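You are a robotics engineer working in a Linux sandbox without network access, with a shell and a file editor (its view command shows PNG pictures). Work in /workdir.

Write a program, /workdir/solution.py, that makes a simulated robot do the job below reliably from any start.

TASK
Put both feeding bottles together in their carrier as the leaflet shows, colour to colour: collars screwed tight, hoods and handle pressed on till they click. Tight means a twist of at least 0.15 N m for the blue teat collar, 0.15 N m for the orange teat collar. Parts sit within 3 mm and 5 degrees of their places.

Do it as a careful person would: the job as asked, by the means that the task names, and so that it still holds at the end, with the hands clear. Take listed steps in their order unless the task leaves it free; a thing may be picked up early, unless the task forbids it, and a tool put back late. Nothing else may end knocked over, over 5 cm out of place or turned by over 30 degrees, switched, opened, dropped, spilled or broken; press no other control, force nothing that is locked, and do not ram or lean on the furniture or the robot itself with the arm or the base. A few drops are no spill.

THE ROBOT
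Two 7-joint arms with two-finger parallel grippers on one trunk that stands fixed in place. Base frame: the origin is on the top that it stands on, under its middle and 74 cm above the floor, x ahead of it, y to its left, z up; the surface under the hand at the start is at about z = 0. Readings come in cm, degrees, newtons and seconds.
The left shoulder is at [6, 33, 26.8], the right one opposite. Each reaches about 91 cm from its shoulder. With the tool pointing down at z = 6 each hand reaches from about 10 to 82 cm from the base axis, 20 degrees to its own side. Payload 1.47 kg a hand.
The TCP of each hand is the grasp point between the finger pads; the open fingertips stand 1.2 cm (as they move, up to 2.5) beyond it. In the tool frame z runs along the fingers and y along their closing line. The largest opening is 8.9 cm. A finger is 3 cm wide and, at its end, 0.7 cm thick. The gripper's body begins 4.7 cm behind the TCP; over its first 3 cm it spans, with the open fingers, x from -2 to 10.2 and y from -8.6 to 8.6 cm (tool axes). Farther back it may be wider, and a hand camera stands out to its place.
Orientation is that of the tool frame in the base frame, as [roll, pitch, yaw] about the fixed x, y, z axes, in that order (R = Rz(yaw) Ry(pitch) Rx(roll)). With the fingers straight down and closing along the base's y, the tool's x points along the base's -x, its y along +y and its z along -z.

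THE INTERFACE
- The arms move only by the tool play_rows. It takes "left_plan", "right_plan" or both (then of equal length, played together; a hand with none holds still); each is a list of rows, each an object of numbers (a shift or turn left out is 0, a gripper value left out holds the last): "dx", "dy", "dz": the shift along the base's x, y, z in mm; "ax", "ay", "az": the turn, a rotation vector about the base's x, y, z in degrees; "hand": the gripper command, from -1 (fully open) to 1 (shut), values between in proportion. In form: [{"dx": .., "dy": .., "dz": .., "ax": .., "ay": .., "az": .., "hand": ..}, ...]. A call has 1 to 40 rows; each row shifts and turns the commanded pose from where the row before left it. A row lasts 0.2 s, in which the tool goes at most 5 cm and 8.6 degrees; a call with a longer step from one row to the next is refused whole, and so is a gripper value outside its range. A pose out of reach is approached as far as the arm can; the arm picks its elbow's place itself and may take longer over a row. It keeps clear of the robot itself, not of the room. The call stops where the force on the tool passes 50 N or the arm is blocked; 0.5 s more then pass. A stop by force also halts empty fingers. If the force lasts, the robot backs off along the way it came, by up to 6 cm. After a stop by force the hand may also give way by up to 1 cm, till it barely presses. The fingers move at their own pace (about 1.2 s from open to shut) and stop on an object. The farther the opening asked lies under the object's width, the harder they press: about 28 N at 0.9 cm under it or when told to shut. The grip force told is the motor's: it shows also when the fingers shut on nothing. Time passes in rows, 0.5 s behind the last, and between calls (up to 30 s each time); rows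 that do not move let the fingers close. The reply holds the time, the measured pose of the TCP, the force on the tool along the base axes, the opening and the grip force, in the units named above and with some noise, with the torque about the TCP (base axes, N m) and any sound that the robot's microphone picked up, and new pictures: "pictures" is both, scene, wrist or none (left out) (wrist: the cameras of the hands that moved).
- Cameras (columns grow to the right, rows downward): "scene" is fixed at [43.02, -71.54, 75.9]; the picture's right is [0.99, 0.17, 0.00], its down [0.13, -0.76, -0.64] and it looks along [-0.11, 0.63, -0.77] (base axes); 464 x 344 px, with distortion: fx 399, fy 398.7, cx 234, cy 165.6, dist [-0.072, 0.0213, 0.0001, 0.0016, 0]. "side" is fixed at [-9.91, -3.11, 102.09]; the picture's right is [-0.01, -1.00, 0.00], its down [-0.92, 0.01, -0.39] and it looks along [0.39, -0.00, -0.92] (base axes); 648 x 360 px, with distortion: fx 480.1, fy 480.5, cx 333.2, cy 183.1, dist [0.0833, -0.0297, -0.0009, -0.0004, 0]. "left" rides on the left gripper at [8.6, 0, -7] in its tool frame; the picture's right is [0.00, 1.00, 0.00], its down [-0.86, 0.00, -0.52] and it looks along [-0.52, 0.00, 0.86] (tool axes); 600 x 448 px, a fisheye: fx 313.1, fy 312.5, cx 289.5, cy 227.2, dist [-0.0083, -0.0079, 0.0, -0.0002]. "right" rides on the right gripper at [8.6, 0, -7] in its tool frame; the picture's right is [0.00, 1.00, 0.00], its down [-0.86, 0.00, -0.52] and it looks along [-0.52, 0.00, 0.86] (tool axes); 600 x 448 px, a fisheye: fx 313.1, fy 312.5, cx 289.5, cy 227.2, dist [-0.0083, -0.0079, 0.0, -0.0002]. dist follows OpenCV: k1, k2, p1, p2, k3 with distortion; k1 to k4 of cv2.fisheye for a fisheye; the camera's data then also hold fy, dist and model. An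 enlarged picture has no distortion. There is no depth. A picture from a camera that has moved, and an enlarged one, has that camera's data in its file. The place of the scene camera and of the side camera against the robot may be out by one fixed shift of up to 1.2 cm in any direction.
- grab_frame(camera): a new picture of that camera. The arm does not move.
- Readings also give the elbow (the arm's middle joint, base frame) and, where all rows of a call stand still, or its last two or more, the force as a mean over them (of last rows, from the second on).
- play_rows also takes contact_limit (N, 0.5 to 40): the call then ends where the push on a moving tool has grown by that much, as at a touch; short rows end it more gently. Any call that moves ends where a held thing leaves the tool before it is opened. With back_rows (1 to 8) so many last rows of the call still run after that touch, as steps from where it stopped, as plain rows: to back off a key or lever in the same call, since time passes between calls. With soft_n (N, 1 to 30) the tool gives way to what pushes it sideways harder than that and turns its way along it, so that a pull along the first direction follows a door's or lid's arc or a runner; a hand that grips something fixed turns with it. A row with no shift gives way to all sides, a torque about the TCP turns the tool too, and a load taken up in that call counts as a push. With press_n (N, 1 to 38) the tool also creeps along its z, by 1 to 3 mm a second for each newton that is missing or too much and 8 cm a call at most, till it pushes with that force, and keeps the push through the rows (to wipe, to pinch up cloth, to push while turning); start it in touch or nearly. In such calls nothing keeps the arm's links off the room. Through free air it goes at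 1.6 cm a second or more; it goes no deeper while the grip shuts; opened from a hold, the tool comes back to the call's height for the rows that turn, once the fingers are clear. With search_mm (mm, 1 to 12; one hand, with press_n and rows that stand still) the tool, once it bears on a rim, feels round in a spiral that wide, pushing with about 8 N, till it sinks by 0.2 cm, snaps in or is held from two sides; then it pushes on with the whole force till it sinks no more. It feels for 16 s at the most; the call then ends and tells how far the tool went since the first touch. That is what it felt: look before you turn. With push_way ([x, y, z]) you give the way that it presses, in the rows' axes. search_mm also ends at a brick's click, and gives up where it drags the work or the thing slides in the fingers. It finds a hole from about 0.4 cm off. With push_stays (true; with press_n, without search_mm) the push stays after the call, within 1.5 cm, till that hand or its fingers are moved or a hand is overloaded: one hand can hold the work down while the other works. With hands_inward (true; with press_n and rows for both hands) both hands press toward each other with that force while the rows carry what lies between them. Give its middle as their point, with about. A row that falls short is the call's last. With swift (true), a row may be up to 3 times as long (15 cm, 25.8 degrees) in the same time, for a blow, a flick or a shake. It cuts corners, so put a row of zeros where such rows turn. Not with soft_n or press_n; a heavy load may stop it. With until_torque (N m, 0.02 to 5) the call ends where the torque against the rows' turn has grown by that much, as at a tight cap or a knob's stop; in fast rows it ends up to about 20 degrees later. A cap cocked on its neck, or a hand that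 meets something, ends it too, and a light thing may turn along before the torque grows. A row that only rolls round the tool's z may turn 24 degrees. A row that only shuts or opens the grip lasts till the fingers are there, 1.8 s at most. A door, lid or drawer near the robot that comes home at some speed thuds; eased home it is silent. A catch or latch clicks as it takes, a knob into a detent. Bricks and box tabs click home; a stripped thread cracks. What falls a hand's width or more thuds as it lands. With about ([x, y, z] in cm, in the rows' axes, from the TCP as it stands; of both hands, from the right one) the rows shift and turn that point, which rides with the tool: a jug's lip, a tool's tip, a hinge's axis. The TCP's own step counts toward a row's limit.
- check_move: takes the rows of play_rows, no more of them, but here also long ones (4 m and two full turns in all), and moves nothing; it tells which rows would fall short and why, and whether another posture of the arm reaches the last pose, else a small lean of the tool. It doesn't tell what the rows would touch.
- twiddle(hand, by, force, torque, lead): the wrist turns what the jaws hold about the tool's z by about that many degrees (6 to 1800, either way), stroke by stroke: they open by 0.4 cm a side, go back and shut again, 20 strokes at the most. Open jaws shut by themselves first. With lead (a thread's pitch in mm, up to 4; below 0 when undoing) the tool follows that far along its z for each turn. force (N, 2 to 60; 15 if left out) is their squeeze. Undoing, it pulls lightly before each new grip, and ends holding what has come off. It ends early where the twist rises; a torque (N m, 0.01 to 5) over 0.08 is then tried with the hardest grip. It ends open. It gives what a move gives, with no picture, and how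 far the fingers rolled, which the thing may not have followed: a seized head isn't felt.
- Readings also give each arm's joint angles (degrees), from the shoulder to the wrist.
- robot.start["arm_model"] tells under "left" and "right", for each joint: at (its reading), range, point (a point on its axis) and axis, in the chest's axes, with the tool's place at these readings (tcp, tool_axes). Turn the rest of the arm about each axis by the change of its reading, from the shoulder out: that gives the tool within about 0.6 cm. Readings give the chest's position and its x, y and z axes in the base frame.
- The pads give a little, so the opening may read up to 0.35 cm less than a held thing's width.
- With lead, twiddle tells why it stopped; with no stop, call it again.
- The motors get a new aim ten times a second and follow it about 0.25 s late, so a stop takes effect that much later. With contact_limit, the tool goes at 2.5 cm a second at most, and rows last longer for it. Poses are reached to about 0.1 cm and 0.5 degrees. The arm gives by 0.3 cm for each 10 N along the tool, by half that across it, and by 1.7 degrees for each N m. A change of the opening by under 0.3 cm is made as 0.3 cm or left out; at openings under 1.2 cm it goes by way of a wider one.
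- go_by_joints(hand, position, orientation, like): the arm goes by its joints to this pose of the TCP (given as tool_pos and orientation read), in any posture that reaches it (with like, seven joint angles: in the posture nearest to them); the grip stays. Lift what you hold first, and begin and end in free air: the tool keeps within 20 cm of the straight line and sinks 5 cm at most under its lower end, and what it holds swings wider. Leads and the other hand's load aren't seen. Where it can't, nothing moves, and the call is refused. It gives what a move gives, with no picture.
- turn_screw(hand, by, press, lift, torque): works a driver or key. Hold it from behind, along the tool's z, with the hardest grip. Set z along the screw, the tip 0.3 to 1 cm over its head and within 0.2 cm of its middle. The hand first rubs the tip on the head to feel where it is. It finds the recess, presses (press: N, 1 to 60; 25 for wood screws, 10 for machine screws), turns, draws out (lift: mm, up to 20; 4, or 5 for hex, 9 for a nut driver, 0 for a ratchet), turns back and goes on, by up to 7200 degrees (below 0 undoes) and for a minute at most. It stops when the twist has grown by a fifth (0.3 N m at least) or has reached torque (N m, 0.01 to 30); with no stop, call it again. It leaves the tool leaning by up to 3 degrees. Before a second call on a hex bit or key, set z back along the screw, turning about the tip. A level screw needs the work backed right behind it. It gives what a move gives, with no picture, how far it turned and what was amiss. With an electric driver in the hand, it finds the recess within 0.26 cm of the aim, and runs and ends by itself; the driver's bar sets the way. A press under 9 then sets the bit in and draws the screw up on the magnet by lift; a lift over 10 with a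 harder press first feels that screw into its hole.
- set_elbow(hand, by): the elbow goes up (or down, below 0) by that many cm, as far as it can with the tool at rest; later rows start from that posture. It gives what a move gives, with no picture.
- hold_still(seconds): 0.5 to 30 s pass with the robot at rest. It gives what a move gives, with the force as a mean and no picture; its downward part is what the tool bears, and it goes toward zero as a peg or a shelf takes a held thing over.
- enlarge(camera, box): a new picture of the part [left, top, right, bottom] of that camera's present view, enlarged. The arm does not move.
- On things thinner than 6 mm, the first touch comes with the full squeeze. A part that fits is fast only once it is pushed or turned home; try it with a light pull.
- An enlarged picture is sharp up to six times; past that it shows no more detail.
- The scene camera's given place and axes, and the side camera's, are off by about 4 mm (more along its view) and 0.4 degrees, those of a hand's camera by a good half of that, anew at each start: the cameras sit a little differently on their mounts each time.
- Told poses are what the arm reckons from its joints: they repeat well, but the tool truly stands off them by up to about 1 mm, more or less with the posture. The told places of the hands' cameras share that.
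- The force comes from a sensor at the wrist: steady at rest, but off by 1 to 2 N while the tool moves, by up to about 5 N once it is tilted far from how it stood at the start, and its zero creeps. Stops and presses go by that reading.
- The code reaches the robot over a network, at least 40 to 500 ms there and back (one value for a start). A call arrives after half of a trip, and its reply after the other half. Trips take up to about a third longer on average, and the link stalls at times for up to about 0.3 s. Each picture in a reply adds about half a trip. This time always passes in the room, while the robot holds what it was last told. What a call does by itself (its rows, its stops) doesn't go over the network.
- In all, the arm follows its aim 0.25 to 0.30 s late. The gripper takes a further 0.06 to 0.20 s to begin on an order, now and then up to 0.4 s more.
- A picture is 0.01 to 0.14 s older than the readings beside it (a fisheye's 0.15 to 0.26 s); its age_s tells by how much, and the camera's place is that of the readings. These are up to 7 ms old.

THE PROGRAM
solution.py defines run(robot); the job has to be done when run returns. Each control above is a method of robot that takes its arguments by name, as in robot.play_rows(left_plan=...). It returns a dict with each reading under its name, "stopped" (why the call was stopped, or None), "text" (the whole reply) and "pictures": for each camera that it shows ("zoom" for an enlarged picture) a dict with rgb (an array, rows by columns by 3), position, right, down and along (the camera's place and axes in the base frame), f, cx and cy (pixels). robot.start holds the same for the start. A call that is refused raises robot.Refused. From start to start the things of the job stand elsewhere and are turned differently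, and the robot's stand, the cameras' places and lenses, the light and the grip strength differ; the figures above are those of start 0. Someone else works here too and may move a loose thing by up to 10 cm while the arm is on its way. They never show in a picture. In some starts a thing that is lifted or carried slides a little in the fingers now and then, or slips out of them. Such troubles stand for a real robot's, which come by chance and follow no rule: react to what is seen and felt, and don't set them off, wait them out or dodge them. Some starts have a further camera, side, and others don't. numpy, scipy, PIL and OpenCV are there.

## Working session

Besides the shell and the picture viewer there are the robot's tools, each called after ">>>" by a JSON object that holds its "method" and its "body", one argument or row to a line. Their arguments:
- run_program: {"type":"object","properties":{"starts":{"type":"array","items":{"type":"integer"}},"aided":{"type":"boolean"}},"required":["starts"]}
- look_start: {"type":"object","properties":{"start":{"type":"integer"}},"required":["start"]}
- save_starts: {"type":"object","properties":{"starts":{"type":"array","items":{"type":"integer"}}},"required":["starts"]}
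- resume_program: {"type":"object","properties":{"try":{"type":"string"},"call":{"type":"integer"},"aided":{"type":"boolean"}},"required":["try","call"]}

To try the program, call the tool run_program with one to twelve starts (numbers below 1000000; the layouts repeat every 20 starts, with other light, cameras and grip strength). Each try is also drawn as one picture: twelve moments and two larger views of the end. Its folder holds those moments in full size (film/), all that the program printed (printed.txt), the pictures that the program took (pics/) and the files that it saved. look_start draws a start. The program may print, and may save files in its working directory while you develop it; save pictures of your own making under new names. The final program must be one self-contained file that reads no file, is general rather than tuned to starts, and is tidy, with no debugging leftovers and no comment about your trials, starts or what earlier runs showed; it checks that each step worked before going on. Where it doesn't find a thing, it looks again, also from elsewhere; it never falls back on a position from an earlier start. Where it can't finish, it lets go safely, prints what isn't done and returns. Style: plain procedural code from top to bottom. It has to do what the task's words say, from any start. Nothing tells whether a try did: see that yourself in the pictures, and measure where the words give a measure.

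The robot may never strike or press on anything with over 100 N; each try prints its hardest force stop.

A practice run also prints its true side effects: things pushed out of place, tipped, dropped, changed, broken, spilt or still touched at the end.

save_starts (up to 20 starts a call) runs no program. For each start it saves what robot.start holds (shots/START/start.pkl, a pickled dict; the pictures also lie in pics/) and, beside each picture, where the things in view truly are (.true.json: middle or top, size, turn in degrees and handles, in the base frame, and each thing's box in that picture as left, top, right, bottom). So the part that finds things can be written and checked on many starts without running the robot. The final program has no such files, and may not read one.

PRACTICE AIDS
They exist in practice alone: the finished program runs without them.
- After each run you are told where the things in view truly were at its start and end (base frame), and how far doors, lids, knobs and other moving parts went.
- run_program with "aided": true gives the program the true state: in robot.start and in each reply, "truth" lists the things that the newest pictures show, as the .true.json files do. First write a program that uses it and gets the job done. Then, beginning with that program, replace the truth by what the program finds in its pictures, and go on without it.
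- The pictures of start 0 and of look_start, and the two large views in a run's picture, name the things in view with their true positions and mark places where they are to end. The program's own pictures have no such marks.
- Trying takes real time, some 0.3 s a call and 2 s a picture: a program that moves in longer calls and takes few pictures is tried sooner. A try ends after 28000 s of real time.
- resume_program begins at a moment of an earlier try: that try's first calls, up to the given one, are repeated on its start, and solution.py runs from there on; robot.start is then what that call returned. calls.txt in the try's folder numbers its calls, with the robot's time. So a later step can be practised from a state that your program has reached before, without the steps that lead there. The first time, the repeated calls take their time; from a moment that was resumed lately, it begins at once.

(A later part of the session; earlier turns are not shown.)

```bash
cd /workdir && cat src/c_spot.py src/d_arm.py
```

```text
# ---------------------------------------------------------------- spotting things anywhere in a picture

def discs_of(kind):
    """Discs (x, z, radius) that together fill a thing's outline."""
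    if kind == "carrier":
        return np.array([(x * SOCKET_OFFSET, 0.3, PLATE_RADIUS) for x in (-1, -0.35, 0.35, 1)]
                        + [(x * SOCKET_OFFSET, 3.4, 3.1) for x in (-1, 1)])
    shape = SHAPES[kind]
    filled = shape["solid"] * np.arange(shape["solid"].shape[1]) / 50
    bands = np.array_split(np.arange(len(filled)), 8)
    return np.array([(0, band.mean() / 50, filled[band].max()) for band in bands])


def middle_of(kind, pose):
    return on_axis(pose, 0 if kind == "carrier" else SHAPES[kind]["height"] / 2)


def lowest_point(kind, pose):
    tilt = np.radians(lean_of(pose))
    return pose[0][2] + np.min(SHAPES[kind]["corners"] @ (-np.sin(tilt), np.cos(tilt)))


def stances_of(kind, fallen):
    """The ways a thing can rest, as (rotation, height of its origin over the floor, price of that guess)."""
    if kind == "carrier":
        return [(turn(UP, yaw), 0.0, 0.0) for yaw in range(0, 180, 12)]
    stances = [(EYE, HOLDERS[kind][1] - TRAY_TOP if kind in HOLDERS else 0.0, 0.0)]
    if fallen:
        for tilt, step in [(LYING[kind], 15)] + [(180, 360)] * (kind in ("collar", "hood")):
            height = -lowest_point(kind, (np.zeros(3), turn(EYE[1], tilt)))
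            stances += [(turn(UP, yaw) @ turn(EYE[1], tilt), height, 0.05) for yaw in range(0, 360, step)]
    return stances


def colour_shares(view, kind, mask, origins, frame, margin=0.7):
    """For guesses of a thing's place: the share of the mask inside its outline, and that just outside."""
    discs = discs_of(kind)
    centres = origins[:, None] + np.c_[discs[:, 0], 0 * discs[:, 0], discs[:, 1]] @ frame.T
    around = np.radians(np.arange(0, 360, 30))
    ring = np.c_[np.cos(around), np.sin(around), 0 * around]
    inside = centres[:, :, None] + 0.8 * discs[:, 2, None, None] * (ring[::2] @ frame.T)
    sight = unit(centres.mean(axis=1) - view["eye"])
    across = unit(np.cross(sight, view["axes"][:, 1]))
    outward = ring[:, :1] * across[:, None] + ring[:, 1:2] * np.cross(sight, across)[:, None]
    radial = unit(outward - (outward @ frame[:, 2])[..., None] * frame[:, 2])
    rims = centres[:, None] + discs[:, 2, None] * radial[:, :, None]
    farthest = np.sum(unit(rims - view["eye"]) * outward[:, :, None], axis=3).argmax(axis=2)
    outside = np.take_along_axis(rims, farthest[..., None, None], axis=2)[:, :, 0] + margin * outward
    weights = discs[:, 2] / discs[:, 2].sum()
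    return sample(mask, project(view, inside)).mean(axis=2) @ weights, sample(mask, project(view, outside)).mean(axis=1)


def floor_under(view, kind, pose):
    """The height of what a thing rests on: a tray or the table, by the colour around it."""
    if kind == "carrier":
        return 0.0
    ground = (middle_of(kind, pose) * (1, 1, 0) + shift_grid(SHAPES[kind]["radius"] + 1, 0.4)) + UP * TRAY_TOP
    tray, wood = (sample(view["masks"][name], project(view, ground)).sum() for name in ("tray", "wood"))
    return TRAY_TOP if tray > wood or (kind in HOLDERS and lean_of(pose) < 10) else 0.0


def holder_of(kind, pose):
    """The holder that a part stands in, as a list of bodies."""
    in_holder = kind in HOLDERS and lean_of(pose) < 10 and pose[0][2] < 1.2
    return [(HOLDERS[kind][0], upright(*pose[0][:2], TRAY_TOP))] if in_holder else []


def settle_on_edges(view, kind, pose, reach, others=()):
    """The pose of a resting thing, found within this reach of a guess, and how well its edges agree."""
    model = model_of(kind)
    pose = slide_onto_edges(view, model, pose, shift_grid(reach, 0.1), list(others) + holder_of(kind, pose))[0]
    free_turn = 8 * (kind == "carrier" or 20 < lean_of(pose) < 160)
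    return fit_pose(view, model, pose, [0.5, 0.5, 0, 0, 0, free_turn], list(others) + holder_of(kind, pose),
                    pivot=middle_of(kind, pose), reaches=(6, 4, 3, 2, 2) if free_turn else (3, 2, 2))


def settle_askew(view, kind, pose, others):
    """The pose of a part that rests raised or tilted near a guess, and how well its edges agree."""
    middle, model = middle_of(kind, pose), model_of(kind)
    sight = unit(view["eye"] - middle)
    across = frame_along(sight).T[:2]
    fits = []
    for nearer in (0, 1.2):
        for tilt in [0 * UP] + [np.radians(16) * turn(UP, way)[0] for way in range(0, 360, 60)]:
            guess = moved(pose, np.r_[nearer * sight, tilt], middle, EYE)
            guess = slide_onto_edges(view, model, guess, shift_grid(1.6, 0.1, *across), others)[0]
            fits.append(fit_pose(view, model, guess, [0.6] * 3 + [6] * 3, others, pivot=middle_of(kind, guess)))
    return max(fits, key=lambda fit: fit[1])


def likeness(view, kind, colour, pose, support):
    """How much a picture looks like this thing at this pose: about 1 at best."""
    masks = view["masks"]
    inside, outside = (s[0] for s in colour_shares(view, kind, masks[colour], pose[0][None], pose[1]))
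    ground = colour_shares(view, kind, np.maximum(masks["tray"], masks["wood"]), pose[0][None], pose[1], 1.2)[1][0]
    score = 0.55 * (inside - outside) + 0.45 * support - max(0.0, 0.5 - ground)
    middle = middle_of(kind, pose)
    core = sample(masks[colour], project(view, middle + shift_grid(0.3, 0.3))).mean()
    if kind == "collar":
        return score - 0.25 * core * (abs(unit(middle - view["eye"]) @ pose[1][:, 2]) > 0.88)
    return score - 0.25 * (1 - core) * (kind == "hood")


def without_known(view, colour, things):
    """The view with these things blotted out of a colour's mask."""
    mask = view["masks"][colour].copy()
    for thing in things:
        for ball in part_balls(thing.kind, thing.pose):
            size = view["focal"][0] * (ball[3] + 0.25) / np.linalg.norm(ball[:3] - view["eye"])
            cv2.circle(mask, project(view, ball[:3]).round().astype(int), int(size), 0, -1)
    return dict(view, masks={**view["masks"], colour: mask})


def spot(view, kind, colour, fallen):
    """The likeliest places of a thing in a picture, as (likeness, pose), the best first."""
    mask = view["masks"][colour]
    stride = int(np.clip((1.1 if kind == "carrier" else 0.55) * view["focal"][0] / view["eye"][2], 3, 16))
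    rays = rays_through(view, np.argwhere(mask[::stride, ::stride] > 0)[:, ::-1] * float(stride))
    rays = rays[rays[:, 2] < -0.35]
    discs = discs_of(kind)
    fattest = discs[discs[:, 2].argmax()] * (0, 1, 0)
    guesses = []
    for frame, height, price in stances_of(kind, fallen):
        offset = frame[:, 2] * fattest[1]
        level = height + offset[2] + TRAY_TOP * (kind != "carrier")
        origins = view["eye"] + rays * ((level - view["eye"][2]) / rays[:, 2:]) - offset
        origins = origins[(origins[:, 0] > -5) & (origins[:, 0] < 66) & (np.abs(origins[:, 1]) < 78)]
        if len(origins):
            inside, outside = colour_shares(view, kind, mask, origins, frame)
            scores = inside - outside - price
            guesses += [(scores[i], (origins[i], frame), height, price) for i in np.argsort(-scores)[:60]]
    found, tried = [], []
    for score, pose, height, price in sorted(guesses, key=lambda guess: -guess[0]):
        middle = on_axis(pose, fattest[1])
        if score < 0.25 or len(tried) > (16 if fallen else 5):
            break
        if any(np.linalg.norm(middle - m) < 2.5 and np.trace(pose[1].T @ f) > 2.7 for m, f in tried):
            continue
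        tried.append((middle, pose[1]))
        ray = middle - view["eye"]
        pose = pose[0] + ray * (height + floor_under(view, kind, pose) - pose[0][2]) / ray[2], pose[1]
        pose, support = settle_on_edges(view, kind, pose, 1.0)
        found.append((likeness(view, kind, colour, pose, support) - price, pose))
    return sorted(found, key=lambda item: -item[0])


def room_limits(views):
    """Posts that stand for the leaning leaflet ahead, and how far the table goes to each hand's side."""
    xs, ys = np.arange(8.0, 76), np.arange(-90.0, 91)
    ground = np.stack(np.meshgrid(xs, ys, [0.0], indexing="ij"), axis=-1)[:, :, 0]
    clear = np.max([sample(view["masks"][name], project(view, ground)) for view in views for name in ("wood", "tray")], 0)
    clear = cv2.morphologyEx((clear > 0.5).astype(np.uint8), cv2.MORPH_OPEN, np.ones((3, 3), np.uint8)) > 0
    ahead = [(max(xs[row].max(), 42), y) for y, row in zip(ys[::3], clear.T[::3]) if row.any() and abs(y) < 55]
    posts = [(x + 2 + depth, y, 2 + 1.4 * depth, 2) for x, y in ahead for depth in range(0, 19, 3)]
    edges = {hand: max(np.median((clear[10:44] * ys * side).max(axis=1)), 52) for hand, side in SIDES.items()}
    return np.array(posts).reshape(-1, 4), edges


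# ---------------------------------------------------------------- reach and clearance

def tool_frame(azimuth, lean):
    return Rotation.from_euler("xyz", [180, lean, azimuth], degrees=True).as_matrix()


def azimuth_of(tool):
    return heading(tool[1][:, 1]) + 90


def shoulder_of(job, hand):
    return np.array(job.start["arm_model"][hand]["point"][0]) + job.start["chest position"]


def arm_chain(job, hand, joints):
    """For each set of joint readings: the TCP, the tool's axes, and the joints' points and axes."""
    model = job.start["arm_model"][hand]
    frames = np.tile(EYE, (len(joints), 1, 1))
    origins = np.tile(job.start["chest position"], (len(joints), 1))
    points, axes = [], []
    for point, axis, change in zip(np.array(model["point"]), unit(np.array(model["axis"])), (joints - model["at"]).T):
        points.append(origins + frames @ point)
        axes.append(frames @ axis)
        frames = frames @ Rotation.from_rotvec(np.outer(change, axis), degrees=True).as_matrix()
        origins = points[-1] - frames @ point
    return origins + frames @ model["tcp"], frames @ np.array(model["tool_axes"]).T, np.stack(points, 1), np.stack(axes, 1)


def solve_postures(job, hand, tools):
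    """For each tool pose: joint readings that reach it with the elbow up, and how awkward they are."""
    positions, frames = (np.array(a) for a in zip(*tools))
    side, (low, high) = SIDES[hand], np.array(job.start["arm_model"][hand]["range"]).T
    bearing = heading(positions - 18 * frames[:, :, 2] - shoulder_of(job, hand))
    joints = np.tile([0.0, 0, 0, 130, 0, 60, 0], (len(positions), 1))
    joints[:, 0], joints[:, 6] = -side * bearing, side * wrap(heading(frames[:, :, 1]) + 90 - bearing)
    easy_low, easy_high = np.array([[-90, -55, -60, 40, -105, 22, -145], [110, 80, 60, 165, 105, 130, 145]])
    for stage in range(45):
        tcp, axes, points, pins = arm_chain(job, hand, joints)
        miss = np.c_[positions - tcp, 20 * Rotation.from_matrix(frames @ axes.transpose(0, 2, 1)).as_rotvec()]
        gains = np.concatenate([np.cross(pins, tcp[:, None] - points), 20 * pins], axis=2)
        ease = np.radians(np.clip(joints, easy_low, easy_high) - joints) * (0.5 if stage < 35 else 0)
        rest = miss - np.einsum("nj,njk->nk", ease, gains)
        step = ease + (gains @ np.linalg.solve(gains.transpose(0, 2, 1) @ gains + np.eye(6), rest[..., None]))[..., 0]
        step *= np.minimum(1, 0.3 / (np.abs(step).max(axis=1, keepdims=True) + 1e-9))
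        joints = np.clip(joints + np.degrees(step), low + 2, np.minimum(high - 2, 173.5))
    strain = np.abs(np.clip(joints, easy_low, easy_high) - joints) / (20, 25, 25, 5, 25, 10, 12)
    return joints, np.sum(strain ** 2, axis=1) + 100 * (np.linalg.norm(miss, axis=1) > 0.15)


def gripper_balls(width):
    """Balls (x, y, z, radius) in the tool frame that fill the gripper with its camera and wrist."""
    half, reach = width / 2, finger_reach(width)
    finger = [(x, half + r, reach - back, r) for x in (-1.1, 0, 1.1) for back, r in ((0.45, 0.45), (1.6, 0.6), (3, 0.7))]
    link = [(0, half + 1.3, reach - 4.6, 1.5), (0, half + 2.9, reach - 6.3, 1.3), (0, 5.4 + half / 2, reach - 7.7, 1.3)]
    body = [(0, 3.2, -7, 2.6), (0, 1.8, -9.5, 3.8), (0, 1.8, -13, 3.8)]
    middle = [(0, 0, -7, 2.6), (0, 0, -17, 4.2), (0, 0, -21, 4.6), (0, 0, -25, 5.2), (8.7, 0, -7.2, 1.7),
              (10, 0, -8.5, 1.7), (7, 0, -9.8, 1.3), (5, 0, -11, 1.3)]
    one_side = np.array(finger + link + body)
    return np.vstack([one_side, one_side * (1, -1, 1, 1), middle])


def part_balls(kind, pose):
    discs = discs_of(kind)
    return np.c_[pose[0] + np.c_[discs[:, 0], 0 * discs[:, 0], discs[:, 1]] @ pose[1].T, discs[:, 2]]


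def balls_at(balls, tools):
    positions, frames = (np.array(a) for a in zip(*tools))
    centres = positions[:, None] + np.einsum("nij,bj->nbi", frames, balls[:, :3])
    return np.concatenate([centres, np.broadcast_to(balls[:, 3:], centres.shape[:2] + (1,))], axis=2)


def posts_under(balls):
    """Posts (x, y, top, radius) that stand on the table and hold these balls."""
    return np.c_[balls[:, :2], balls[:, 2] + balls[:, 3], balls[:, 3]]


def posts_of(kind, pose):
    if kind == "carrier":
        return part_balls(kind, pose)
    if lean_of(pose) < 10:
        return np.array([[*pose[0][:2], pose[0][2] + SHAPES[kind]["height"], SHAPES[kind]["radius"]]])
    return posts_under(part_balls(kind, pose))


def obstacles(job, without=()):
    """Everything on the table as posts, save these things and what is held."""
    things = [t for t in job.things.values() if t.pose is not None and t.grip is None and t.name not in without]
    return np.vstack([job.fixtures] + [posts_of(t.kind, t.pose) for t in things])


def clearance(balls, posts):
    """For each set of balls, the least gap to the posts."""
    beside = np.linalg.norm(balls[:, :, None, :2] - posts[:, :2], axis=3) - posts[:, 3]
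    above = balls[:, :, None, 2] - posts[:, 2]
    gaps = np.hypot(np.maximum(beside, 0), np.maximum(above, 0)) + np.minimum(np.maximum(beside, above), 0)
    return (gaps - balls[:, :, None, 3]).min(axis=(1, 2))


def pose_costs(job, hand, tools, width, posts):
    """How bad each of these tool poses, and the way down to it, is for the arm's joints and for its room;
    and the joint readings. A wall may stand at the table's end, so the whole arm keeps within that."""
    joints, strain = solve_postures(job, hand, tools + [shifted(tool, 10 * UP) for tool in tools])
    bulges = SIDES[hand] * arm_chain(job, hand, joints)[2][:, 3:5, 1] + (10, 11)
    strain, bulge = (a.reshape(2, -1).max(axis=0) for a in (strain, bulges.max(axis=1)))
    balls = balls_at(gripper_balls(width), tools)
    over_table = np.where(balls[..., 3] > 1, balls[..., 2] - balls[..., 3] - 0.7, 9).min(axis=1)
    outermost = np.maximum(bulge, (SIDES[hand] * balls[..., 1] + balls[..., 3]).max(axis=1))
    room = np.min([clearance(balls, posts), over_table, job.edges[hand] - outermost], axis=0)
    return strain + 0.8 * np.maximum(2.5 - room, 0) ** 2 + 60 * np.maximum(0.4 - room, 0), joints[:len(tools)]


# ---------------------------------------------------------------- moving

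def tool_pose(job, hand):
    return (np.array(job.reply[hand + "_tool_pos"]),
            Rotation.from_euler("xyz", job.reply[hand + "_orientation"], degrees=True).as_matrix())


def opening(job, hand):
    return job.reply[hand + "_grip_width"]


def held_by(job, hand):
    return next((t for t in job.things.values() if t.grip is not None and t.hand == hand), None)


def take_reply(job, reply):
    """Keep a call's readings. Returns why the call stopped early, or None."""
    job.reply = reply
    job.clicks += any(sound in str(reply.get("heard")) for sound in ("click", "snap"))
    return reply["stopped"]


def play(job, hand, rows, **options):
    """Play rows in as many calls as they need. Returns why they stopped early, or None."""
    for first in range(0, len(rows), 40):
        if take_reply(job, job.robot.play_rows(**{hand + "_plan": rows[first:first + 40]}, **options)):
            return job.reply["stopped"]
    return None


def rows_along(poses):
    rows = []
    for before, after in zip(poses, poses[1:]):
        spin = Rotation.from_matrix(after[1] @ before[1].T).as_rotvec(degrees=True)
        rows.append(dict(zip(("dx", "dy", "dz", "ax", "ay", "az"), np.r_[10 * (after[0] - before[0]), spin].tolist())))
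    return rows


def straight_path(start, goal, pace):
    spin = Rotation.from_matrix(goal[1] @ start[1].T).as_rotvec(degrees=True)
    count = int(max(np.linalg.norm(goal[0] - start[0]) / pace, np.linalg.norm(spin) / 8)) + 1
    return [(start[0] + (goal[0] - start[0]) * s, Rotation.from_rotvec(spin * s, degrees=True).as_matrix() @ start[1])
            for s in np.linspace(0, 1, count + 1)]


def move(job, hand, goal, pace=3.5, **options):
    """Go straight to a pose, by pace cm a row. Returns why the hand stopped early, or None."""
    return play(job, hand, rows_along(straight_path(tool_pose(job, hand), goal, pace)) + [{}], **options)


def shifted(pose, shift):
    return pose[0] + shift, pose[1]


def arrived(job, hand, goal):
    now = tool_pose(job, hand)
    return np.linalg.norm(now[0] - goal[0]) < 0.5 and np.trace(now[1].T @ goal[1]) > 2.997


def grip_row(width):
    return {"hand": float(np.clip(1 - 2 * width / FULL_OPENING, -1, 1))}


def set_opening(job, hand, width):
    play(job, hand, [grip_row(width), {}])


def joint_path(job, hand, first, last):
    """The tool's poses on the straight way between two sets of joint readings."""
    return list(zip(*arm_chain(job, hand, np.linspace(first, last, int(np.abs(last - first).sum() / 10) + 2))[:2]))


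def passes_over(balls, posts):
    """Whether these balls are all well above the table and the posts near them."""
    balls = balls.reshape(-1, 4)
    beside = np.linalg.norm(balls[:, None, :2] - posts[:, :2], axis=2) - posts[:, 3] - balls[:, 3:]
    return np.all(balls[:, 2] - balls[:, 3] > np.where(beside < 4.5, posts[:, 2], 1).max(axis=1) + 2.2)


def plan_crossing(job, hand, goal, width):
    """The lowest way by the joints on which a hand and its load pass over all that is on the table:
    the poses over its start and its goal, and the joint readings there."""
    load, start, posts = held_by(job, hand), tool_pose(job, hand), obstacles(job)
    balls = np.vstack([gripper_balls(width)] + ([part_balls(load.kind, load.grip)] if load else []))
    ends = [shifted(pose, UP * max(0, height - pose[0][2])) for height in np.arange(2, 46, 1.5) for pose in (start, goal)]
    joints = solve_postures(job, hand, ends)[0]
    joints[::2] += job.reply[hand + "_joint angles"] - joints[0]
    for i in range(0, len(ends), 2):
        if passes_over(balls_at(balls, joint_path(job, hand, joints[i], joints[i + 1])), posts[posts[:, 2] < 30]):
            break
    return ends[i:i + 2], joints[i:i + 2]


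def cross_over(job, hand, goal, width=None):
    """Go up, across and down to a pose. Returns whether the hand got there.
    The crossing goes by the joints, since over long rows the elbow wanders off."""
    (over_start, over_goal), joints = plan_crossing(job, hand, goal, opening(job, hand) if width is None else width)
    rows = [] if arrived(job, hand, over_start) else rows_along(straight_path(tool_pose(job, hand), over_start, 3.5))
    if width is not None and abs(width - opening(job, hand)) > 0.2:
        rows.append(grip_row(width))
    if play(job, hand, rows):
        return False
    angles = Rotation.from_matrix(over_goal[1]).as_euler("xyz", degrees=True)
    try:
        stopped = take_reply(job, job.robot.go_by_joints(hand=hand, position=over_goal[0].tolist(),
                                                         orientation=angles.tolist(), like=joints[1].tolist()))
    except job.robot.Refused:
        path = [tool_pose(job, hand)] + joint_path(job, hand, *joints)[1:-1] + [over_goal]
        stopped = play(job, hand, [row for ends in zip(path, path[1:]) for row in rows_along(straight_path(*ends, 4.5))])
    if not stopped and not arrived(job, hand, goal):
        stopped = move(job, hand, goal)
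    return not stopped and arrived(job, hand, goal)


def park(job, hand):
    """Take a hand out of the other one's way."""
    place = np.array([33, min(46, job.edges[hand] - 14) * SIDES[hand], 32.0])
    if hand not in job.parked and cross_over(job, hand, (place, tool_frame(0, 0))):
        job.parked.add(hand)


def travel(job, hand, goal, width=None):
    """Take a hand to a pose once the other is out of the way. Returns whether it got there."""
    park(job, OTHER[hand])
    job.parked.discard(hand)
    return cross_over(job, hand, goal, width)


def look(job, hand):
    """A view from a hand's camera, taken at rest."""
    play(job, hand, [{}], pictures="wrist")
    picture = job.reply["pictures"][hand]
    if hand not in job.table_colours:
        job.table_colours[hand] = table_colour(picture["rgb"])
    return make_view(picture, job.table_colours[hand], job.mounts[hand], tool_pose(job, hand), opening(job, hand))
```

```bash
cd /workdir && cat src/e_find.py
```

```text
# ---------------------------------------------------------------- finding things

def stack_of(job, colour):
    """The parts already in the carrier: those of one bottle, or all."""
    return [t for t in job.things.values() if t.seated and colour in (t.bottle, None)]


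def bodies_near(job, point, without=()):
    """The known bodies that may hide a thing at this point."""
    things = [t for t in job.things.values() if t.pose is not None and t not in without]
    return [body for t in things if np.linalg.norm((t.pose[0] - point)[:2]) < 16
            for body in bodies_at(model_of(t.kind), t.pose)]


def socket_of(job, colour):
    return compose(job.things["carrier"].pose, upright({"blue": 1, "orange": -1, None: 0}[colour] * SOCKET_OFFSET, 0, 0))[0]


def set_carrier(job, pose):
    """Take a new pose for the carrier, which looks the same from both ends, and move its parts along."""
    carrier = job.things["carrier"]
    blue_end = job.blue_end if stack_of(job, None) else np.array([0.02, 1, 0])
    carrier.pose = (pose[0], pose[1] if pose[1][:, 0] @ blue_end > 0 else turn(UP, 180) @ pose[1])
    job.blue_end = carrier.pose[1][:, 0]
    for part in stack_of(job, None):
        part.pose = upright(*socket_of(job, part.bottle)[:2], part.pose[0][2])


def pick_out(job, views, wanted, fallen):
    """Give each wanted thing the place in these views that looks most like it and is not taken."""
    rivals = [t for t in job.things.values() if t.pose is not None and t.grip is None]
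    offers = []
    for kind, colour in {(t.kind, t.colour) for t in wanted}:
        for view in views:
            view = without_known(view, colour, [t for t in rivals if t.colour == colour])
            for score, pose in spot(view, kind, colour, fallen):
                offers.append((score - 0.005 * np.linalg.norm((pose[0] - view["eye"])[:2]), kind, colour, pose))
    for score, kind, colour, pose in sorted(offers, key=lambda offer: -offer[0]):
        thing = next((t for t in wanted if t.pose is None and (t.kind, t.colour) == (kind, colour)), None)
        middle = middle_of(kind, pose)
        if thing is None or score < 0.5:
            continue
        if all(t.colour != colour or np.linalg.norm(middle - middle_of(t.kind, t.pose)) > 3.6 for t in rivals):
            thing.pose = pose
            rivals.append(thing)
            if kind == "carrier":
                set_carrier(job, pose)
            for holder, place in holder_of(kind, pose):
                job.fixtures = np.vstack([job.fixtures, posts_of(holder, place)])


def overlook(point, azimuth, height=33):
    """A tool pose from which the camera has this point of the table well in view."""
    frame = tool_frame(azimuth, -10)
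    return np.array([point[0], point[1], height]) + 3 * frame[:, 0] * (1, 1, 0), frame


def hand_near(point):
    return "left" if point[1] > 0 else "right"


def survey(job):
    """Look at both halves of the table and find every thing on it."""
    for hand in sorted(SIDES, key=lambda h: SIDES[h] * tool_pose(job, h)[0][1]):
        cross_over(job, hand, overlook((28, 28 * SIDES[hand]), 0, 35), FULL_OPENING)
    views = [look(job, hand) for hand in SIDES]
    leaflet, job.edges = room_limits(views)
    job.fixtures = np.vstack([job.fixtures, leaflet])
    pick_out(job, views, list(job.things.values()), False)
    for thing in job.things.values():
        if thing.pose is None:
            relocate(job, thing)
    for kind in ("vent", "teat"):
        blue, orange = job.things["blue " + kind], job.things["orange " + kind]
        blue.pose, orange.pose = sorted((blue.pose, orange.pose), key=lambda pose: -pose[0][1])


def find_loaded_carrier(job, view, was):
    """Look for the carrier with bottles in it round its old pose, by the colours of all of them."""
    carrier, shifts, guesses = job.things["carrier"], shift_grid(12, 0.6), []
    things = [carrier] + [t for t in stack_of(job, None) if t.kind in ("bottle", "hood")]
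    for yaw in range(-24, 25, 8):
        set_carrier(job, (was[0], turn(UP, yaw) @ was[1]))
        shares = [colour_shares(view, t.kind, view["masks"][t.colour], t.pose[0] + shifts, t.pose[1]) for t in things]
        scores = sum(inside - outside for inside, outside in shares)
        guesses.append((scores.max(), shifted(carrier.pose, shifts[scores.argmax()])))
    for _, pose in sorted(guesses, key=lambda guess: -guess[0])[:3]:
        set_carrier(job, pose)
        if locate_carrier(job, view):
            return
    set_carrier(job, was)
    carrier.pose = None


def relocate(job, thing, near=None):
    """Search for a thing that is not where it was: first round that place, then over the whole table."""
    was, thing.pose = thing.pose, None
    stations = [((x, side * y), side * azimuth) for side in (1, -1)
                for x, y, azimuth in ((28, 28, 0), (33, 4, -60), (30, 48, 30), (42, 30, 90), (24, 14, -130))]
    if near is not None:
        stations.sort(key=lambda station: np.linalg.norm(station[0] - near[:2]))
        shoulder = shoulder_of(job, hand_near(near))
        offset = (near - shoulder)[:2]
        point = shoulder[:2] + unit(offset) * np.clip(np.linalg.norm(offset), 24, 55)
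        stations = [(point, heading(offset) + roll) for roll in (0, -100 * SIDES[hand_near(near)])] + stations
    for point, azimuth in stations:
        hand, tool = hand_near(point), overlook(point, azimuth, 31)
        if pose_costs(job, hand, [tool], opening(job, hand), obstacles(job))[0][0] > 25:
            continue
        travel(job, hand, tool)
        if thing.kind == "carrier" and stack_of(job, None):
            find_loaded_carrier(job, look(job, hand), was)
        else:
            pick_out(job, [look(job, hand)], [thing], thing.kind != "carrier")
        if thing.pose is not None:
            return
    raise Unfinished(f"the {thing.name} is nowhere to be seen")


def locate_part(job, view, part):
    """Correct a loose part's pose from a close view. Returns whether it is there."""
    others = bodies_near(job, part.pose[0], [part])
    pose, support = settle_on_edges(view, part.kind, part.pose, 1.3, others)
    if support < 0.4 or likeness(view, part.kind, part.colour, pose, support) < 0.5:
        return False
    part.pose = pose
    return True


def locate_carrier(job, view):
    """Correct the pose of the carrier and all in it from a close view. Returns whether it is there."""
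    carrier, parts = job.things["carrier"], stack_of(job, None)
    model = model_of("carrier") + [(t.kind, compose(inverse(carrier.pose), t.pose)) for t in parts]
    others = bodies_near(job, carrier.pose[0], parts + [carrier])
    pose = slide_onto_edges(view, model, carrier.pose, shift_grid(1.2, 0.08), others)[0]
    pose, support = fit_pose(view, model, pose, [0.5, 0.5, 0, 0, 0, 4], others, reaches=(6, 4, 3, 2, 2))
    if support < 0.45:
        return False
    set_carrier(job, pose)
    return True


def locate_stack(job, view, colour):
    """Correct the place of one bottle and the parts on it, which have some play in the carrier."""
    parts = stack_of(job, colour) if colour else []
    if not parts:
        return
    base = parts[0].pose
    model = [(t.kind, compose(inverse(base), t.pose)) for t in parts]
    pose, support = fit_pose(view, model, base, [0.1, 0.1, 0, 0, 0, 0], bodies_near(job, base[0], parts))
    if support > 0.5 and np.linalg.norm(pose[0] - base[0]) < 0.3:
        for part in parts:
            part.pose = shifted(part.pose, pose[0] - base[0])
    return support


def face_carrier(job, hand, point):
    """A view of this point of the carrier from one of its long sides."""
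    sides = [job.things["carrier"].pose[1][:, 1] * side for side in (-1, 1)]
    tools = [(point * (1, 1, 0) + 6 * side + 25 * UP, tool_frame(heading(side), 15)) for side in sides]
    travel(job, hand, tools[pose_costs(job, hand, tools, opening(job, hand), obstacles(job))[0].argmin()])
    return look(job, hand)


def calibrate(job, hand):
    """Learn how a hand's camera sits, by looking at the carrier from two sides and two heights."""
    carrier = job.things["carrier"]
    for _ in range(4):
        centre, views = carrier.pose[0], []
        bearing = heading(centre - shoulder_of(job, hand))
        for roll, height in ((85, 22), (85, 11), (-85, 11), (-85, 22)):
            tool = centre + UP * height, tool_frame(bearing + SIDES[hand] * roll, 0)
            if height > 15 or pose_costs(job, hand, [tool], FULL_OPENING, obstacles(job))[0][0] < 10:
                travel(job, hand, tool, FULL_OPENING)
                views.append(look(job, hand))
        mount, pose, agreement = fit_mount(views, carrier.pose)
        if agreement > 0.6:
            job.mounts[hand] = mount
            set_carrier(job, pose)
            return
        relocate(job, carrier, centre, hand)
    raise Unfinished(f"the {hand} camera could not be calibrated")
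```

```bash
cd /workdir && cat src/f_work.py
```

```text
# ---------------------------------------------------------------- picking up and putting in

def grasp_pose(part, azimuth, lean):
    """The tool pose that takes a part with the pads across its axis and the fingers off the floor.
    The azimuth and the lean count in the part's own frame."""
    height, width, depth, _ = GRIPS[part.kind]
    frame, reach = tool_frame(azimuth, lean), finger_reach(width)
    corners = np.array([(-1.55, 0, reach), (1.55, 0, reach)])
    position = -frame @ (1.55 * np.clip(lean / 45, -1, 1), 0, reach - max(abs(lean) - 45, 0) / 50)
    position[2] = height - depth - np.min(corners @ frame[2])
    tool = compose(part.pose, (position, frame))
    lowest = tool[0][2] + np.min(corners @ tool[1][2])
    return shifted(tool, UP * max(0, lowest_point(part.kind, part.pose) + 0.3 - lowest))


def seat_of(job, part):
    """Where a part's foot first comes to rest in the set."""
    below = stack_of(job, part.bottle) if part.bottle else []
    centre = below[0].pose[0] if below else socket_of(job, part.bottle)
    return np.array([centre[0], centre[1], ENTRIES[part.kind][1]])


def placing_pose(grip, foot, azimuth):
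    """The tool pose at this azimuth that holds a part upright with its foot at this point."""
    frame = frame_along(grip[1][:, 2]).T
    frame = turn(UP, azimuth - heading(frame[:, 1]) - 90) @ frame
    return foot - frame @ grip[0], frame


def placing_costs(job, hand, part, grip):
    """For each azimuth: how hard it is for the arm to put a part in, and to see its seat, from there."""
    foot, posts = seat_of(job, part), obstacles(job, [part.name])
    posts = posts[np.linalg.norm(posts[:, :2] - foot[:2], axis=1) > 1]
    costs = pose_costs(job, hand, [placing_pose(grip, foot, a) for a in AZIMUTHS], GRIPS[part.kind][1] + 1.5, posts)[0]
    for colour in {"blue", "orange"} - {part.bottle}:
        costs += 3 * np.maximum(np.cos(np.radians(AZIMUTHS - heading(socket_of(job, colour) - foot))), 0) ** 2
    return costs


def choose_grasp(job, part):
    """The hand, azimuth and lean that take a part most easily. One that lies has to be set upright, too."""
    lying, upward = lean_of(part.pose) > 45, heading(part.pose[1][2])
    if lying:
        ways = [(upward + 180 * (lean < 0), lean) for lean in (35, 45, 55, 65, 75, 90, -65, -75, -90)]
    else:
        ways = [(azimuth, lean) for azimuth in AZIMUTHS for lean in (0, -15, 15, -25, 25, -35, 35)]
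    tools = [grasp_pose(part, *way) for way in ways]
    posts = obstacles(job, [part.name])
    posts = posts[lying | (np.linalg.norm(posts[:, :2] - part.pose[0][:2], axis=1) > 1.6)]
    options = []
    for hand in SIDES:
        costs = pose_costs(job, hand, tools, GRIPS[part.kind][1] + 2.4, posts)[0]
        for cost, tool, (azimuth, lean) in zip(costs, tools, ways):
            if lying:
                cost += placing_costs(job, hand, part, compose(inverse(tool), part.pose)).min() + (lean / 60) ** 2
            else:
                cost += 0.6 * (lean != 0) + (lean / 25) ** 2 + turning_cost(job, hand, azimuth)
            cost += 6 * (hand != hand_near(part.pose[0])) + failure_cost(part, hand, azimuth, lean)
            options.append((cost, hand, azimuth, lean))
    if min(options)[0] > 60:
        raise Unfinished(f"the {part.name} lies where it cannot be taken")
    return min(options)[1:]


def turning_cost(job, hand, azimuth):
    return np.abs(wrap(azimuth - azimuth_of(tool_pose(job, hand)))) / 300


def failure_cost(part, hand, azimuth, lean):
    """A price on ways that are like those which did not work."""
    return sum(max(0, 6 - abs(wrap(azimuth - a)) / 12) for h, a, b in part.failures if (h, b) == (hand, lean))


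def rise(job, hand, height):
    move(job, hand, shifted(tool_pose(job, hand), UP * height))


def ease_down(job, hand, goal, limit):
    """Go gently to a pose. Returns whether the hand met something on the way."""
    return move(job, hand, goal, 0.4, contact_limit=limit) is not None


def still_holds(job, hand, part):
    """Whether a part is still between the fingers; if so, its pose follows the hand."""
    if job.reply[hand + "_grasp_force"] < 2:
        return False
    part.pose = compose(tool_pose(job, hand), part.grip)
    return True


def seen_grip(view, part, guess):
    """The pose of a held part in the tool's frame as a picture shows it, and how well its edges agree."""
    tool, model = view["tool"], model_of(part.kind)
    start = compose(tool, guess)
    pivot = on_axis(start, GRIPS[part.kind][0])
    shifts = shift_grid(1.26, 0.07, tool[1][:, 0], tool[1][:, 2])
    tilted = [moved(start, np.radians([0, 0, 0, 0, tilt, 0]), pivot, tool[1]) for tilt in (0, -4, 4, -9, 9, -15, 15)]
    slid = max((slide_onto_edges(view, model, pose, shifts) for pose in tilted), key=lambda fit: fit[1])[0]
    fits = [fit_pose(view, model, pose, [0.3, 0.08, 0.5, 0.4, 3, 0.4], (), tool[1], pivot) for pose in (start, slid)]
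    pose, support = fits[fits[1][1] > fits[0][1] + 0.08]
    return compose(inverse(tool), pose), support


def measure_grip(view, part):
    """Follow a part that has slid in the fingers since it was last seen there."""
    seen, support = seen_grip(view, part, part.seen)
    slid = max(np.linalg.norm(on_axis(seen, h) - on_axis(part.seen, h)) for h in (0, SHAPES[part.kind]["height"]))
    if support > 0.35 and slid > 0.15:
        part.grip, part.seen = compose(compose(seen, inverse(part.seen)), part.grip), seen
    part.pose = compose(view["tool"], part.grip)
    return slid, support


def fetch(job, part):
    """One attempt to pick up a part. Returns the hand that holds it, or None."""
    hand, azimuth, lean = choose_grasp(job, part)
    _, width, _, squeeze = GRIPS[part.kind]
    planned, grasp = part.pose[0], grasp_pose(part, azimuth, lean)
    above = posts_of(part.kind, part.pose)[:, 2].max() + 5 - grasp[0][2]
    part.failures.append((hand, azimuth, lean))
    if not travel(job, hand, shifted(grasp, UP * above), width + 2.4):
        return None
    if not locate_part(job, look(job, hand), part) or np.linalg.norm(part.pose[0] - planned) > 2:
        part.failures.pop()
        relocate(job, part, planned, hand)
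        return None
    grasp = grasp_pose(part, azimuth, lean)
    move(job, hand, shifted(grasp, UP * (above - 1.2)))
    ease_down(job, hand, grasp, 5)
    if arrived(job, hand, grasp) and locate_part(job, look(job, hand), part):
        grasp = grasp_pose(part, azimuth, lean)
        if np.linalg.norm(grasp[0] - tool_pose(job, hand)[0]) > 0.13:
            ease_down(job, hand, grasp, 5)
    if not arrived(job, hand, grasp):
        return None
    set_opening(job, hand, width - squeeze)
    if not width - 0.42 < opening(job, hand) < width + 0.35 or job.reply[hand + "_grasp_force"] < 2:
        set_opening(job, hand, width + 2.4)
        return None
    part.failures.pop()
    part.hand, part.taken_at = hand, tool_pose(job, hand)
    grip = compose(inverse(part.taken_at), part.pose)
    part.grip = shifted(grip, -EYE[1] * grip[0][1])
    part.seen = seen_grip(look(job, hand), part, part.grip)[0] if part.kind in SOFT else part.grip
    move(job, hand, shifted(part.taken_at, UP * 2), 1.0)
    return hand


def aim(job, hand, part):
    """Hold a part just over its seat, as close pictures show both. Returns the azimuth, or None."""
    azimuth = None
    for _ in range(8):
        if not still_holds(job, hand, part):
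            return None
        if azimuth is None:
            costs = placing_costs(job, hand, part, part.grip) + turning_cost(job, hand, AZIMUTHS)
            azimuth = AZIMUTHS[np.argmin(costs + [failure_cost(part, hand, a, None) for a in AZIMUTHS])]
            over = placing_pose(part.grip, seat_of(job, part) * (1, 1, 0) + UP * (ENTRIES[part.kind][0] + 2.2), azimuth)
            if not travel(job, hand, over):
                part.failures.append((hand, azimuth, None))
                azimuth = None
                continue
        view = look(job, hand)
        if not still_holds(job, hand, part):
            return None
        measure_grip(view, part)
        if not locate_carrier(job, view):
            relocate(job, job.things["carrier"], job.things["carrier"].pose[0], hand)
            azimuth = None
            continue
        locate_stack(job, view, part.bottle)
        over = placing_pose(part.grip, seat_of(job, part) * (1, 1, 0) + UP * (ENTRIES[part.kind][0] + 1.2), azimuth)
        off = np.linalg.norm((over[0] - view["tool"][0])[:2]) + 0.15 * lean_of(part.pose)
        move(job, hand, over, 1.0)
        if off < 0.4 and still_holds(job, hand, part):
            return azimuth
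    return None


def put_in(job, hand, part):
    """Lower a held part into its seat. Returns whether it has entered."""
    for _ in range(4):
        azimuth = aim(job, hand, part)
        if azimuth is None:
            return False
        ease_down(job, hand, placing_pose(part.grip, seat_of(job, part) - UP * 0.15, azimuth), 4)
        if still_holds(job, hand, part) and part.pose[0][2] > ENTRIES[part.kind][2]:
            play(job, hand, [{}] * 3, press_n=6, search_mm=3, push_way=[0, 0, -1])
        if not still_holds(job, hand, part):
            return False
        if part.pose[0][2] < ENTRIES[part.kind][2]:
            return True
        part.failures.append((hand, azimuth, None))
    return False


def let_go(job, hand, part):
    """Open the fingers and rise till they are over the part."""
    set_opening(job, hand, GRIPS[part.kind][1] + 1.6)
    part.grip = None
    rise(job, hand, max(1, posts_of(part.kind, part.pose)[:, 2].max() + 5.5 - tool_pose(job, hand)[0][2]))


def put_back(job, hand, part):
    """Set a held part down where it was taken."""
    if travel(job, hand, shifted(part.taken_at, UP * (SHAPES[part.kind]["height"] + 1))):
        ease_down(job, hand, part.taken_at, 4)
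    still_holds(job, hand, part)
    let_go(job, hand, part)


def measure_seat(job, view, part):
    """Whether a picture shows a part standing in its seat, to which its pose is then corrected."""
    if not locate_carrier(job, view):
        return False, 0
    locate_stack(job, view, part.bottle)
    model, others = model_of(part.kind), bodies_near(job, part.pose[0], [part])
    pose = upright(*seat_of(job, part)[:2], part.pose[0][2])
    pose = slide_onto_edges(view, model, pose, np.outer(np.arange(-1.2, 1.2, 0.05), UP), others)[0]
    pose, support = fit_pose(view, model, pose, [0.05, 0.05, 0.5, 1, 1, 0], others)
    if support > 0.45 and lean_of(pose) < 5 and pose[0][2] < ENTRIES[part.kind][2] + 0.1:
        part.pose = upright(*pose[0][:2], pose[0][2] if part.kind in ("collar", "hood", "handle") else SEATS[part.kind])
        part.seated = True
    return part.seated, pose, support


def fit_part(job, part):
    """Bring a part from wherever it lies to its seat. Returns the hand that did it."""
    for _ in range(10):
        hand = fetch(job, part)
        if hand is None:
            continue
        entered = put_in(job, hand, part)
        if not entered and still_holds(job, hand, part):
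            put_back(job, hand, part)
            continue
        left_at = tool_pose(job, hand)[0]
        let_go(job, hand, part)
        if np.linalg.norm((left_at - seat_of(job, part))[:2]) < 5:
            part.pose = upright(*seat_of(job, part))
            if entered and measure_seat(job, look(job, hand), part)[0]:
                return hand
            if measure_seat(job, face_carrier(job, hand, part.pose[0]), part)[0]:
                return hand
        relocate(job, part, left_at, hand)
    raise Unfinished(f"the {part.name} could not be put in its place")


# ---------------------------------------------------------------- screwing and pressing

def over_stack(job, hand, colour, height, azimuth, width):
    """Bring an upright hand over a bottle or the handle, centred by a close look."""
    for _ in range(4):
        centre = socket_of(job, colour) * (1, 1, 0)
        if not travel(job, hand, (centre + UP * height, tool_frame(azimuth, 0)), width):
            continue
        view = look(job, hand)
        if not locate_carrier(job, view):
            relocate(job, job.things["carrier"], job.things["carrier"].pose[0], hand)
            continue
        locate_stack(job, view, colour)
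        found = (stack_of(job, colour)[0].pose[0] if colour else socket_of(job, None)) * (1, 1, 0)
        move(job, hand, (found + UP * (height - 0.8), tool_frame(azimuth, 0)), 1.0)
        if np.linalg.norm(found - centre) < 0.6:
            return found
    raise Unfinished("the hand cannot be centred over the carrier")


def roll_rows(degrees, pace):
    count = int(abs(degrees) / pace) + 1
    return [{"az": degrees / count}] * count


def run_down(job, hand, collar):
    """Turn a collar down its thread in long strokes with a light grip, while the bottle stands free."""
    width, side = GRIPS["collar"][1], SIDES[hand]
    azimuth = heading(collar.pose[0] - shoulder_of(job, hand)) + 155
    over_foot = UP * (0.45 + finger_reach(width))
    for _ in range(3):
        centre = over_stack(job, hand, collar.bottle, 20, azimuth, width + 1.7)
        if ease_down(job, hand, (centre + UP * collar.pose[0][2] + over_foot, tool_frame(azimuth, 0)), 6):
            raise Unfinished(f"the fingers do not go round the {collar.name}")
        set_opening(job, hand, width - 0.4)
        play(job, hand, roll_rows(-155 - side * job.reply[hand + "_joint angles"][6], 15) + [{}], press_n=4)
        set_opening(job, hand, width + 1.7)
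        collar.pose = upright(*centre[:2], max(tool_pose(job, hand)[0][2] - over_foot[2], SEATS["collar"]))
    collar.pose = upright(*centre[:2], SEATS["collar"])


def hold_pose(centre, azimuth, back=0):
    """The pose of a hand that holds a bottle slantwise from this side, or stands back from that."""
    frame = tool_frame(azimuth, 54)
    return centre * (1, 1, 0) + UP * 5.9 - (1.4 + back) * frame[:, 2], frame


def choose_hold(job, collar):
    """Which hand holds a bottle and from which side, and the azimuth at which the other starts its strokes."""
    centre, posts = collar.pose[0] * (1, 1, 0), obstacles(job)
    posts = posts[(np.linalg.norm(posts[:, :2] - centre[:2], axis=1) > 1) & (posts[:, 2] > 0.5)]
    options = []
    for holder, side in SIDES.items():
        near, far = (pose_costs(job, holder, [hold_pose(centre, a, back) for a in AZIMUTHS], 7.2, posts)[0] for back in (0, 7))
        turning, joints = pose_costs(job, OTHER[holder], [(centre + UP * 12.5, tool_frame(a, 0)) for a in AZIMUTHS], 6.4, posts)
        for cost, azimuth in zip(np.maximum(near, far), AZIMUTHS):
            cost += (wrap(azimuth - 90 * side) / 60) ** 4 + failure_cost(collar, holder, azimuth, 54)
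            for start in range(-20, 51, 10):
                first, last = (int(azimuth + 180 + start - stroke) // 10 % 36 for stroke in (0, 30))
                if abs(joints[first, 6] - joints[last, 6]) < 60:
                    options.append((cost + max(turning[first], turning[last]) + ((start - 15) / 15) ** 2,
                                    holder, azimuth, AZIMUTHS[first]))
    if min(options)[0] > 60:
        raise Unfinished(f"the {collar.bottle} bottle cannot be held")
    return min(options)[1:]


def take_hold(job, holder, colour, azimuth):
    """Grip a bottle between the carrier and its collar. Returns whether the hand holds it."""
    bottle = stack_of(job, colour)[0]
    if not travel(job, holder, hold_pose(bottle.pose[0], azimuth, 7), 7.2):
        return False
    view = look(job, holder)
    if not locate_carrier(job, view):
        return False
    locate_stack(job, view, colour)
    move(job, holder, hold_pose(bottle.pose[0], azimuth, 4.5), 2)
    grip = hold_pose(bottle.pose[0], azimuth)
    if ease_down(job, holder, grip, 7) or not arrived(job, holder, grip):
        return False
    set_opening(job, holder, 0)
    return abs(opening(job, holder) - 5.1) < 0.3


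def leave_hold(job, holder):
    set_opening(job, holder, 7.2)
    tool = tool_pose(job, holder)
    move(job, holder, shifted(tool, -7 * tool[1][:, 2]), 2)


def twist_tight(job, hand, holder, collar, azimuth):
    """Turn a collar on its held bottle till it stands a twist well over what is asked. Returns that twist."""
    width = GRIPS["collar"][1]
    job.parked.add(holder)
    centre = over_stack(job, hand, collar.bottle, 21, azimuth, width + 1.7)
    job.parked.discard(holder)
    grasp = centre + UP * (SEATS["collar"] + 0.5 + finger_reach(width)), tool_frame(azimuth, 0)
    best = 0
    for _ in range(14):
        if ease_down(job, hand, grasp, 6):
            break
        zero = job.reply[hand + "_torque"][2]
        set_opening(job, hand, 0)
        turned, felt = 0, False
        while turned < 27 and best < TIGHT_TORQUE:
            if felt:
                play(job, hand, [{"az": -1.5}] + [{}] * 4)
                best = max(best, job.reply[hand + "_torque"][2] - zero)
            else:
                felt = play(job, hand, roll_rows(turned - 30, 1.6), until_torque=0.12) is not None
            turned = wrap(azimuth - heading(tool_pose(job, hand)[1][:, 0]))
        set_opening(job, hand, width + 1.7)
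        if best >= TIGHT_TORQUE:
            break
        move(job, hand, shifted(grasp, UP * 0.4))
    rise(job, hand, 10)
    return best


def tighten(job, collar):
    """Screw a collar tight with one hand while the other keeps its bottle from turning."""
    for _ in range(4):
        holder, azimuth, start = choose_hold(job, collar)
        collar.failures.append((holder, azimuth, 54))
        try:
            twist = take_hold(job, holder, collar.bottle, azimuth) and twist_tight(job, OTHER[holder], holder, collar, start)
        finally:
            park(job, OTHER[holder])
            leave_hold(job, holder)
        if twist >= 0.7 * TIGHT_TORQUE:
            return
    raise Unfinished(f"the {collar.name} is not tight")


def press_home(job, hand, part, clicks):
    """Press on a part's top with the shut fingers till one more than so many clicks has been heard."""
    top = SEATS[part.kind] + SHAPES[part.kind]["height"] + finger_reach(0)
    bearing = heading(part.pose[0] - shoulder_of(job, hand))
    azimuth = bearing + np.clip(wrap(azimuth_of(tool_pose(job, hand)) - bearing), -150, 150)
    for _ in range(3):
        centre = over_stack(job, hand, part.bottle, top + 3.5, azimuth, 6)
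        set_opening(job, hand, 0)
        if not ease_down(job, hand, (centre + UP * (top + 0.6), tool_frame(azimuth, 0)), 4):
            move(job, hand, (centre + UP * (top - 0.5), tool_frame(azimuth, 0)), 0.12, contact_limit=3)
        for force in (10, 16, 22, 28):
            play(job, hand, [{}] * 6, press_n=force)
            if job.clicks > clicks:
                break
        height = tool_pose(job, hand)[0][2]
        rise(job, hand, 5)
        if job.clicks > clicks and height < top + 0.35:
            part.pose = upright(*centre[:2], SEATS[part.kind])
            return
    raise Unfinished(f"the {part.name} does not click home")


# ---------------------------------------------------------------- the job

def new_job(robot):
    things = [("carrier", "carrier", "white", None), ("handle", "handle", "white", None)]
    for bottle in ("blue", "orange"):
        for kind in ("bottle", "vent", "teat", "collar", "hood"):
            things.append((f"{bottle} {kind}", kind, {"vent": "green", "teat": "tan"}.get(kind, bottle), bottle))
    things = {name: SimpleNamespace(name=name, kind=kind, colour=colour, bottle=bottle, pose=None, seated=False,
                                    hand=None, grip=None, failures=[]) for name, kind, colour, bottle in things}
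    return SimpleNamespace(robot=robot, start=robot.start, reply=robot.start, things=things, parked=set(), clicks=0,
                           fixtures=np.array(ROBOT_POSTS, float), table_colours={}, blue_end=None,
                           mounts={hand: HOME for hand in SIDES}, edges={hand: 52 for hand in SIDES})


def run(robot):
    job = new_job(robot)
    steps = ["blue bottle", "orange bottle", "orange vent", "blue vent", "blue teat", "orange teat",
             "blue collar", "orange collar", "blue hood", "orange hood", "handle"]
    try:
        survey(job)
        for hand in ("right", "left"):
            calibrate(job, hand)
        while steps:
            part = job.things[steps[0]]
            clicks = job.clicks
            hand = fit_part(job, part)
            if part.kind == "collar":
                run_down(job, hand, part)
                tighten(job, part)
            elif part.kind in ("hood", "handle"):
                press_home(job, hand, part, clicks)
            steps.pop(0)
    except (Unfinished, robot.Refused) as reason:
        print(f"Stopped: {reason}. Not done: {', '.join(steps)}.")
    for hand in SIDES:
        if held_by(job, hand):
            put_back(job, hand, held_by(job, hand))
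        park(job, hand)
```

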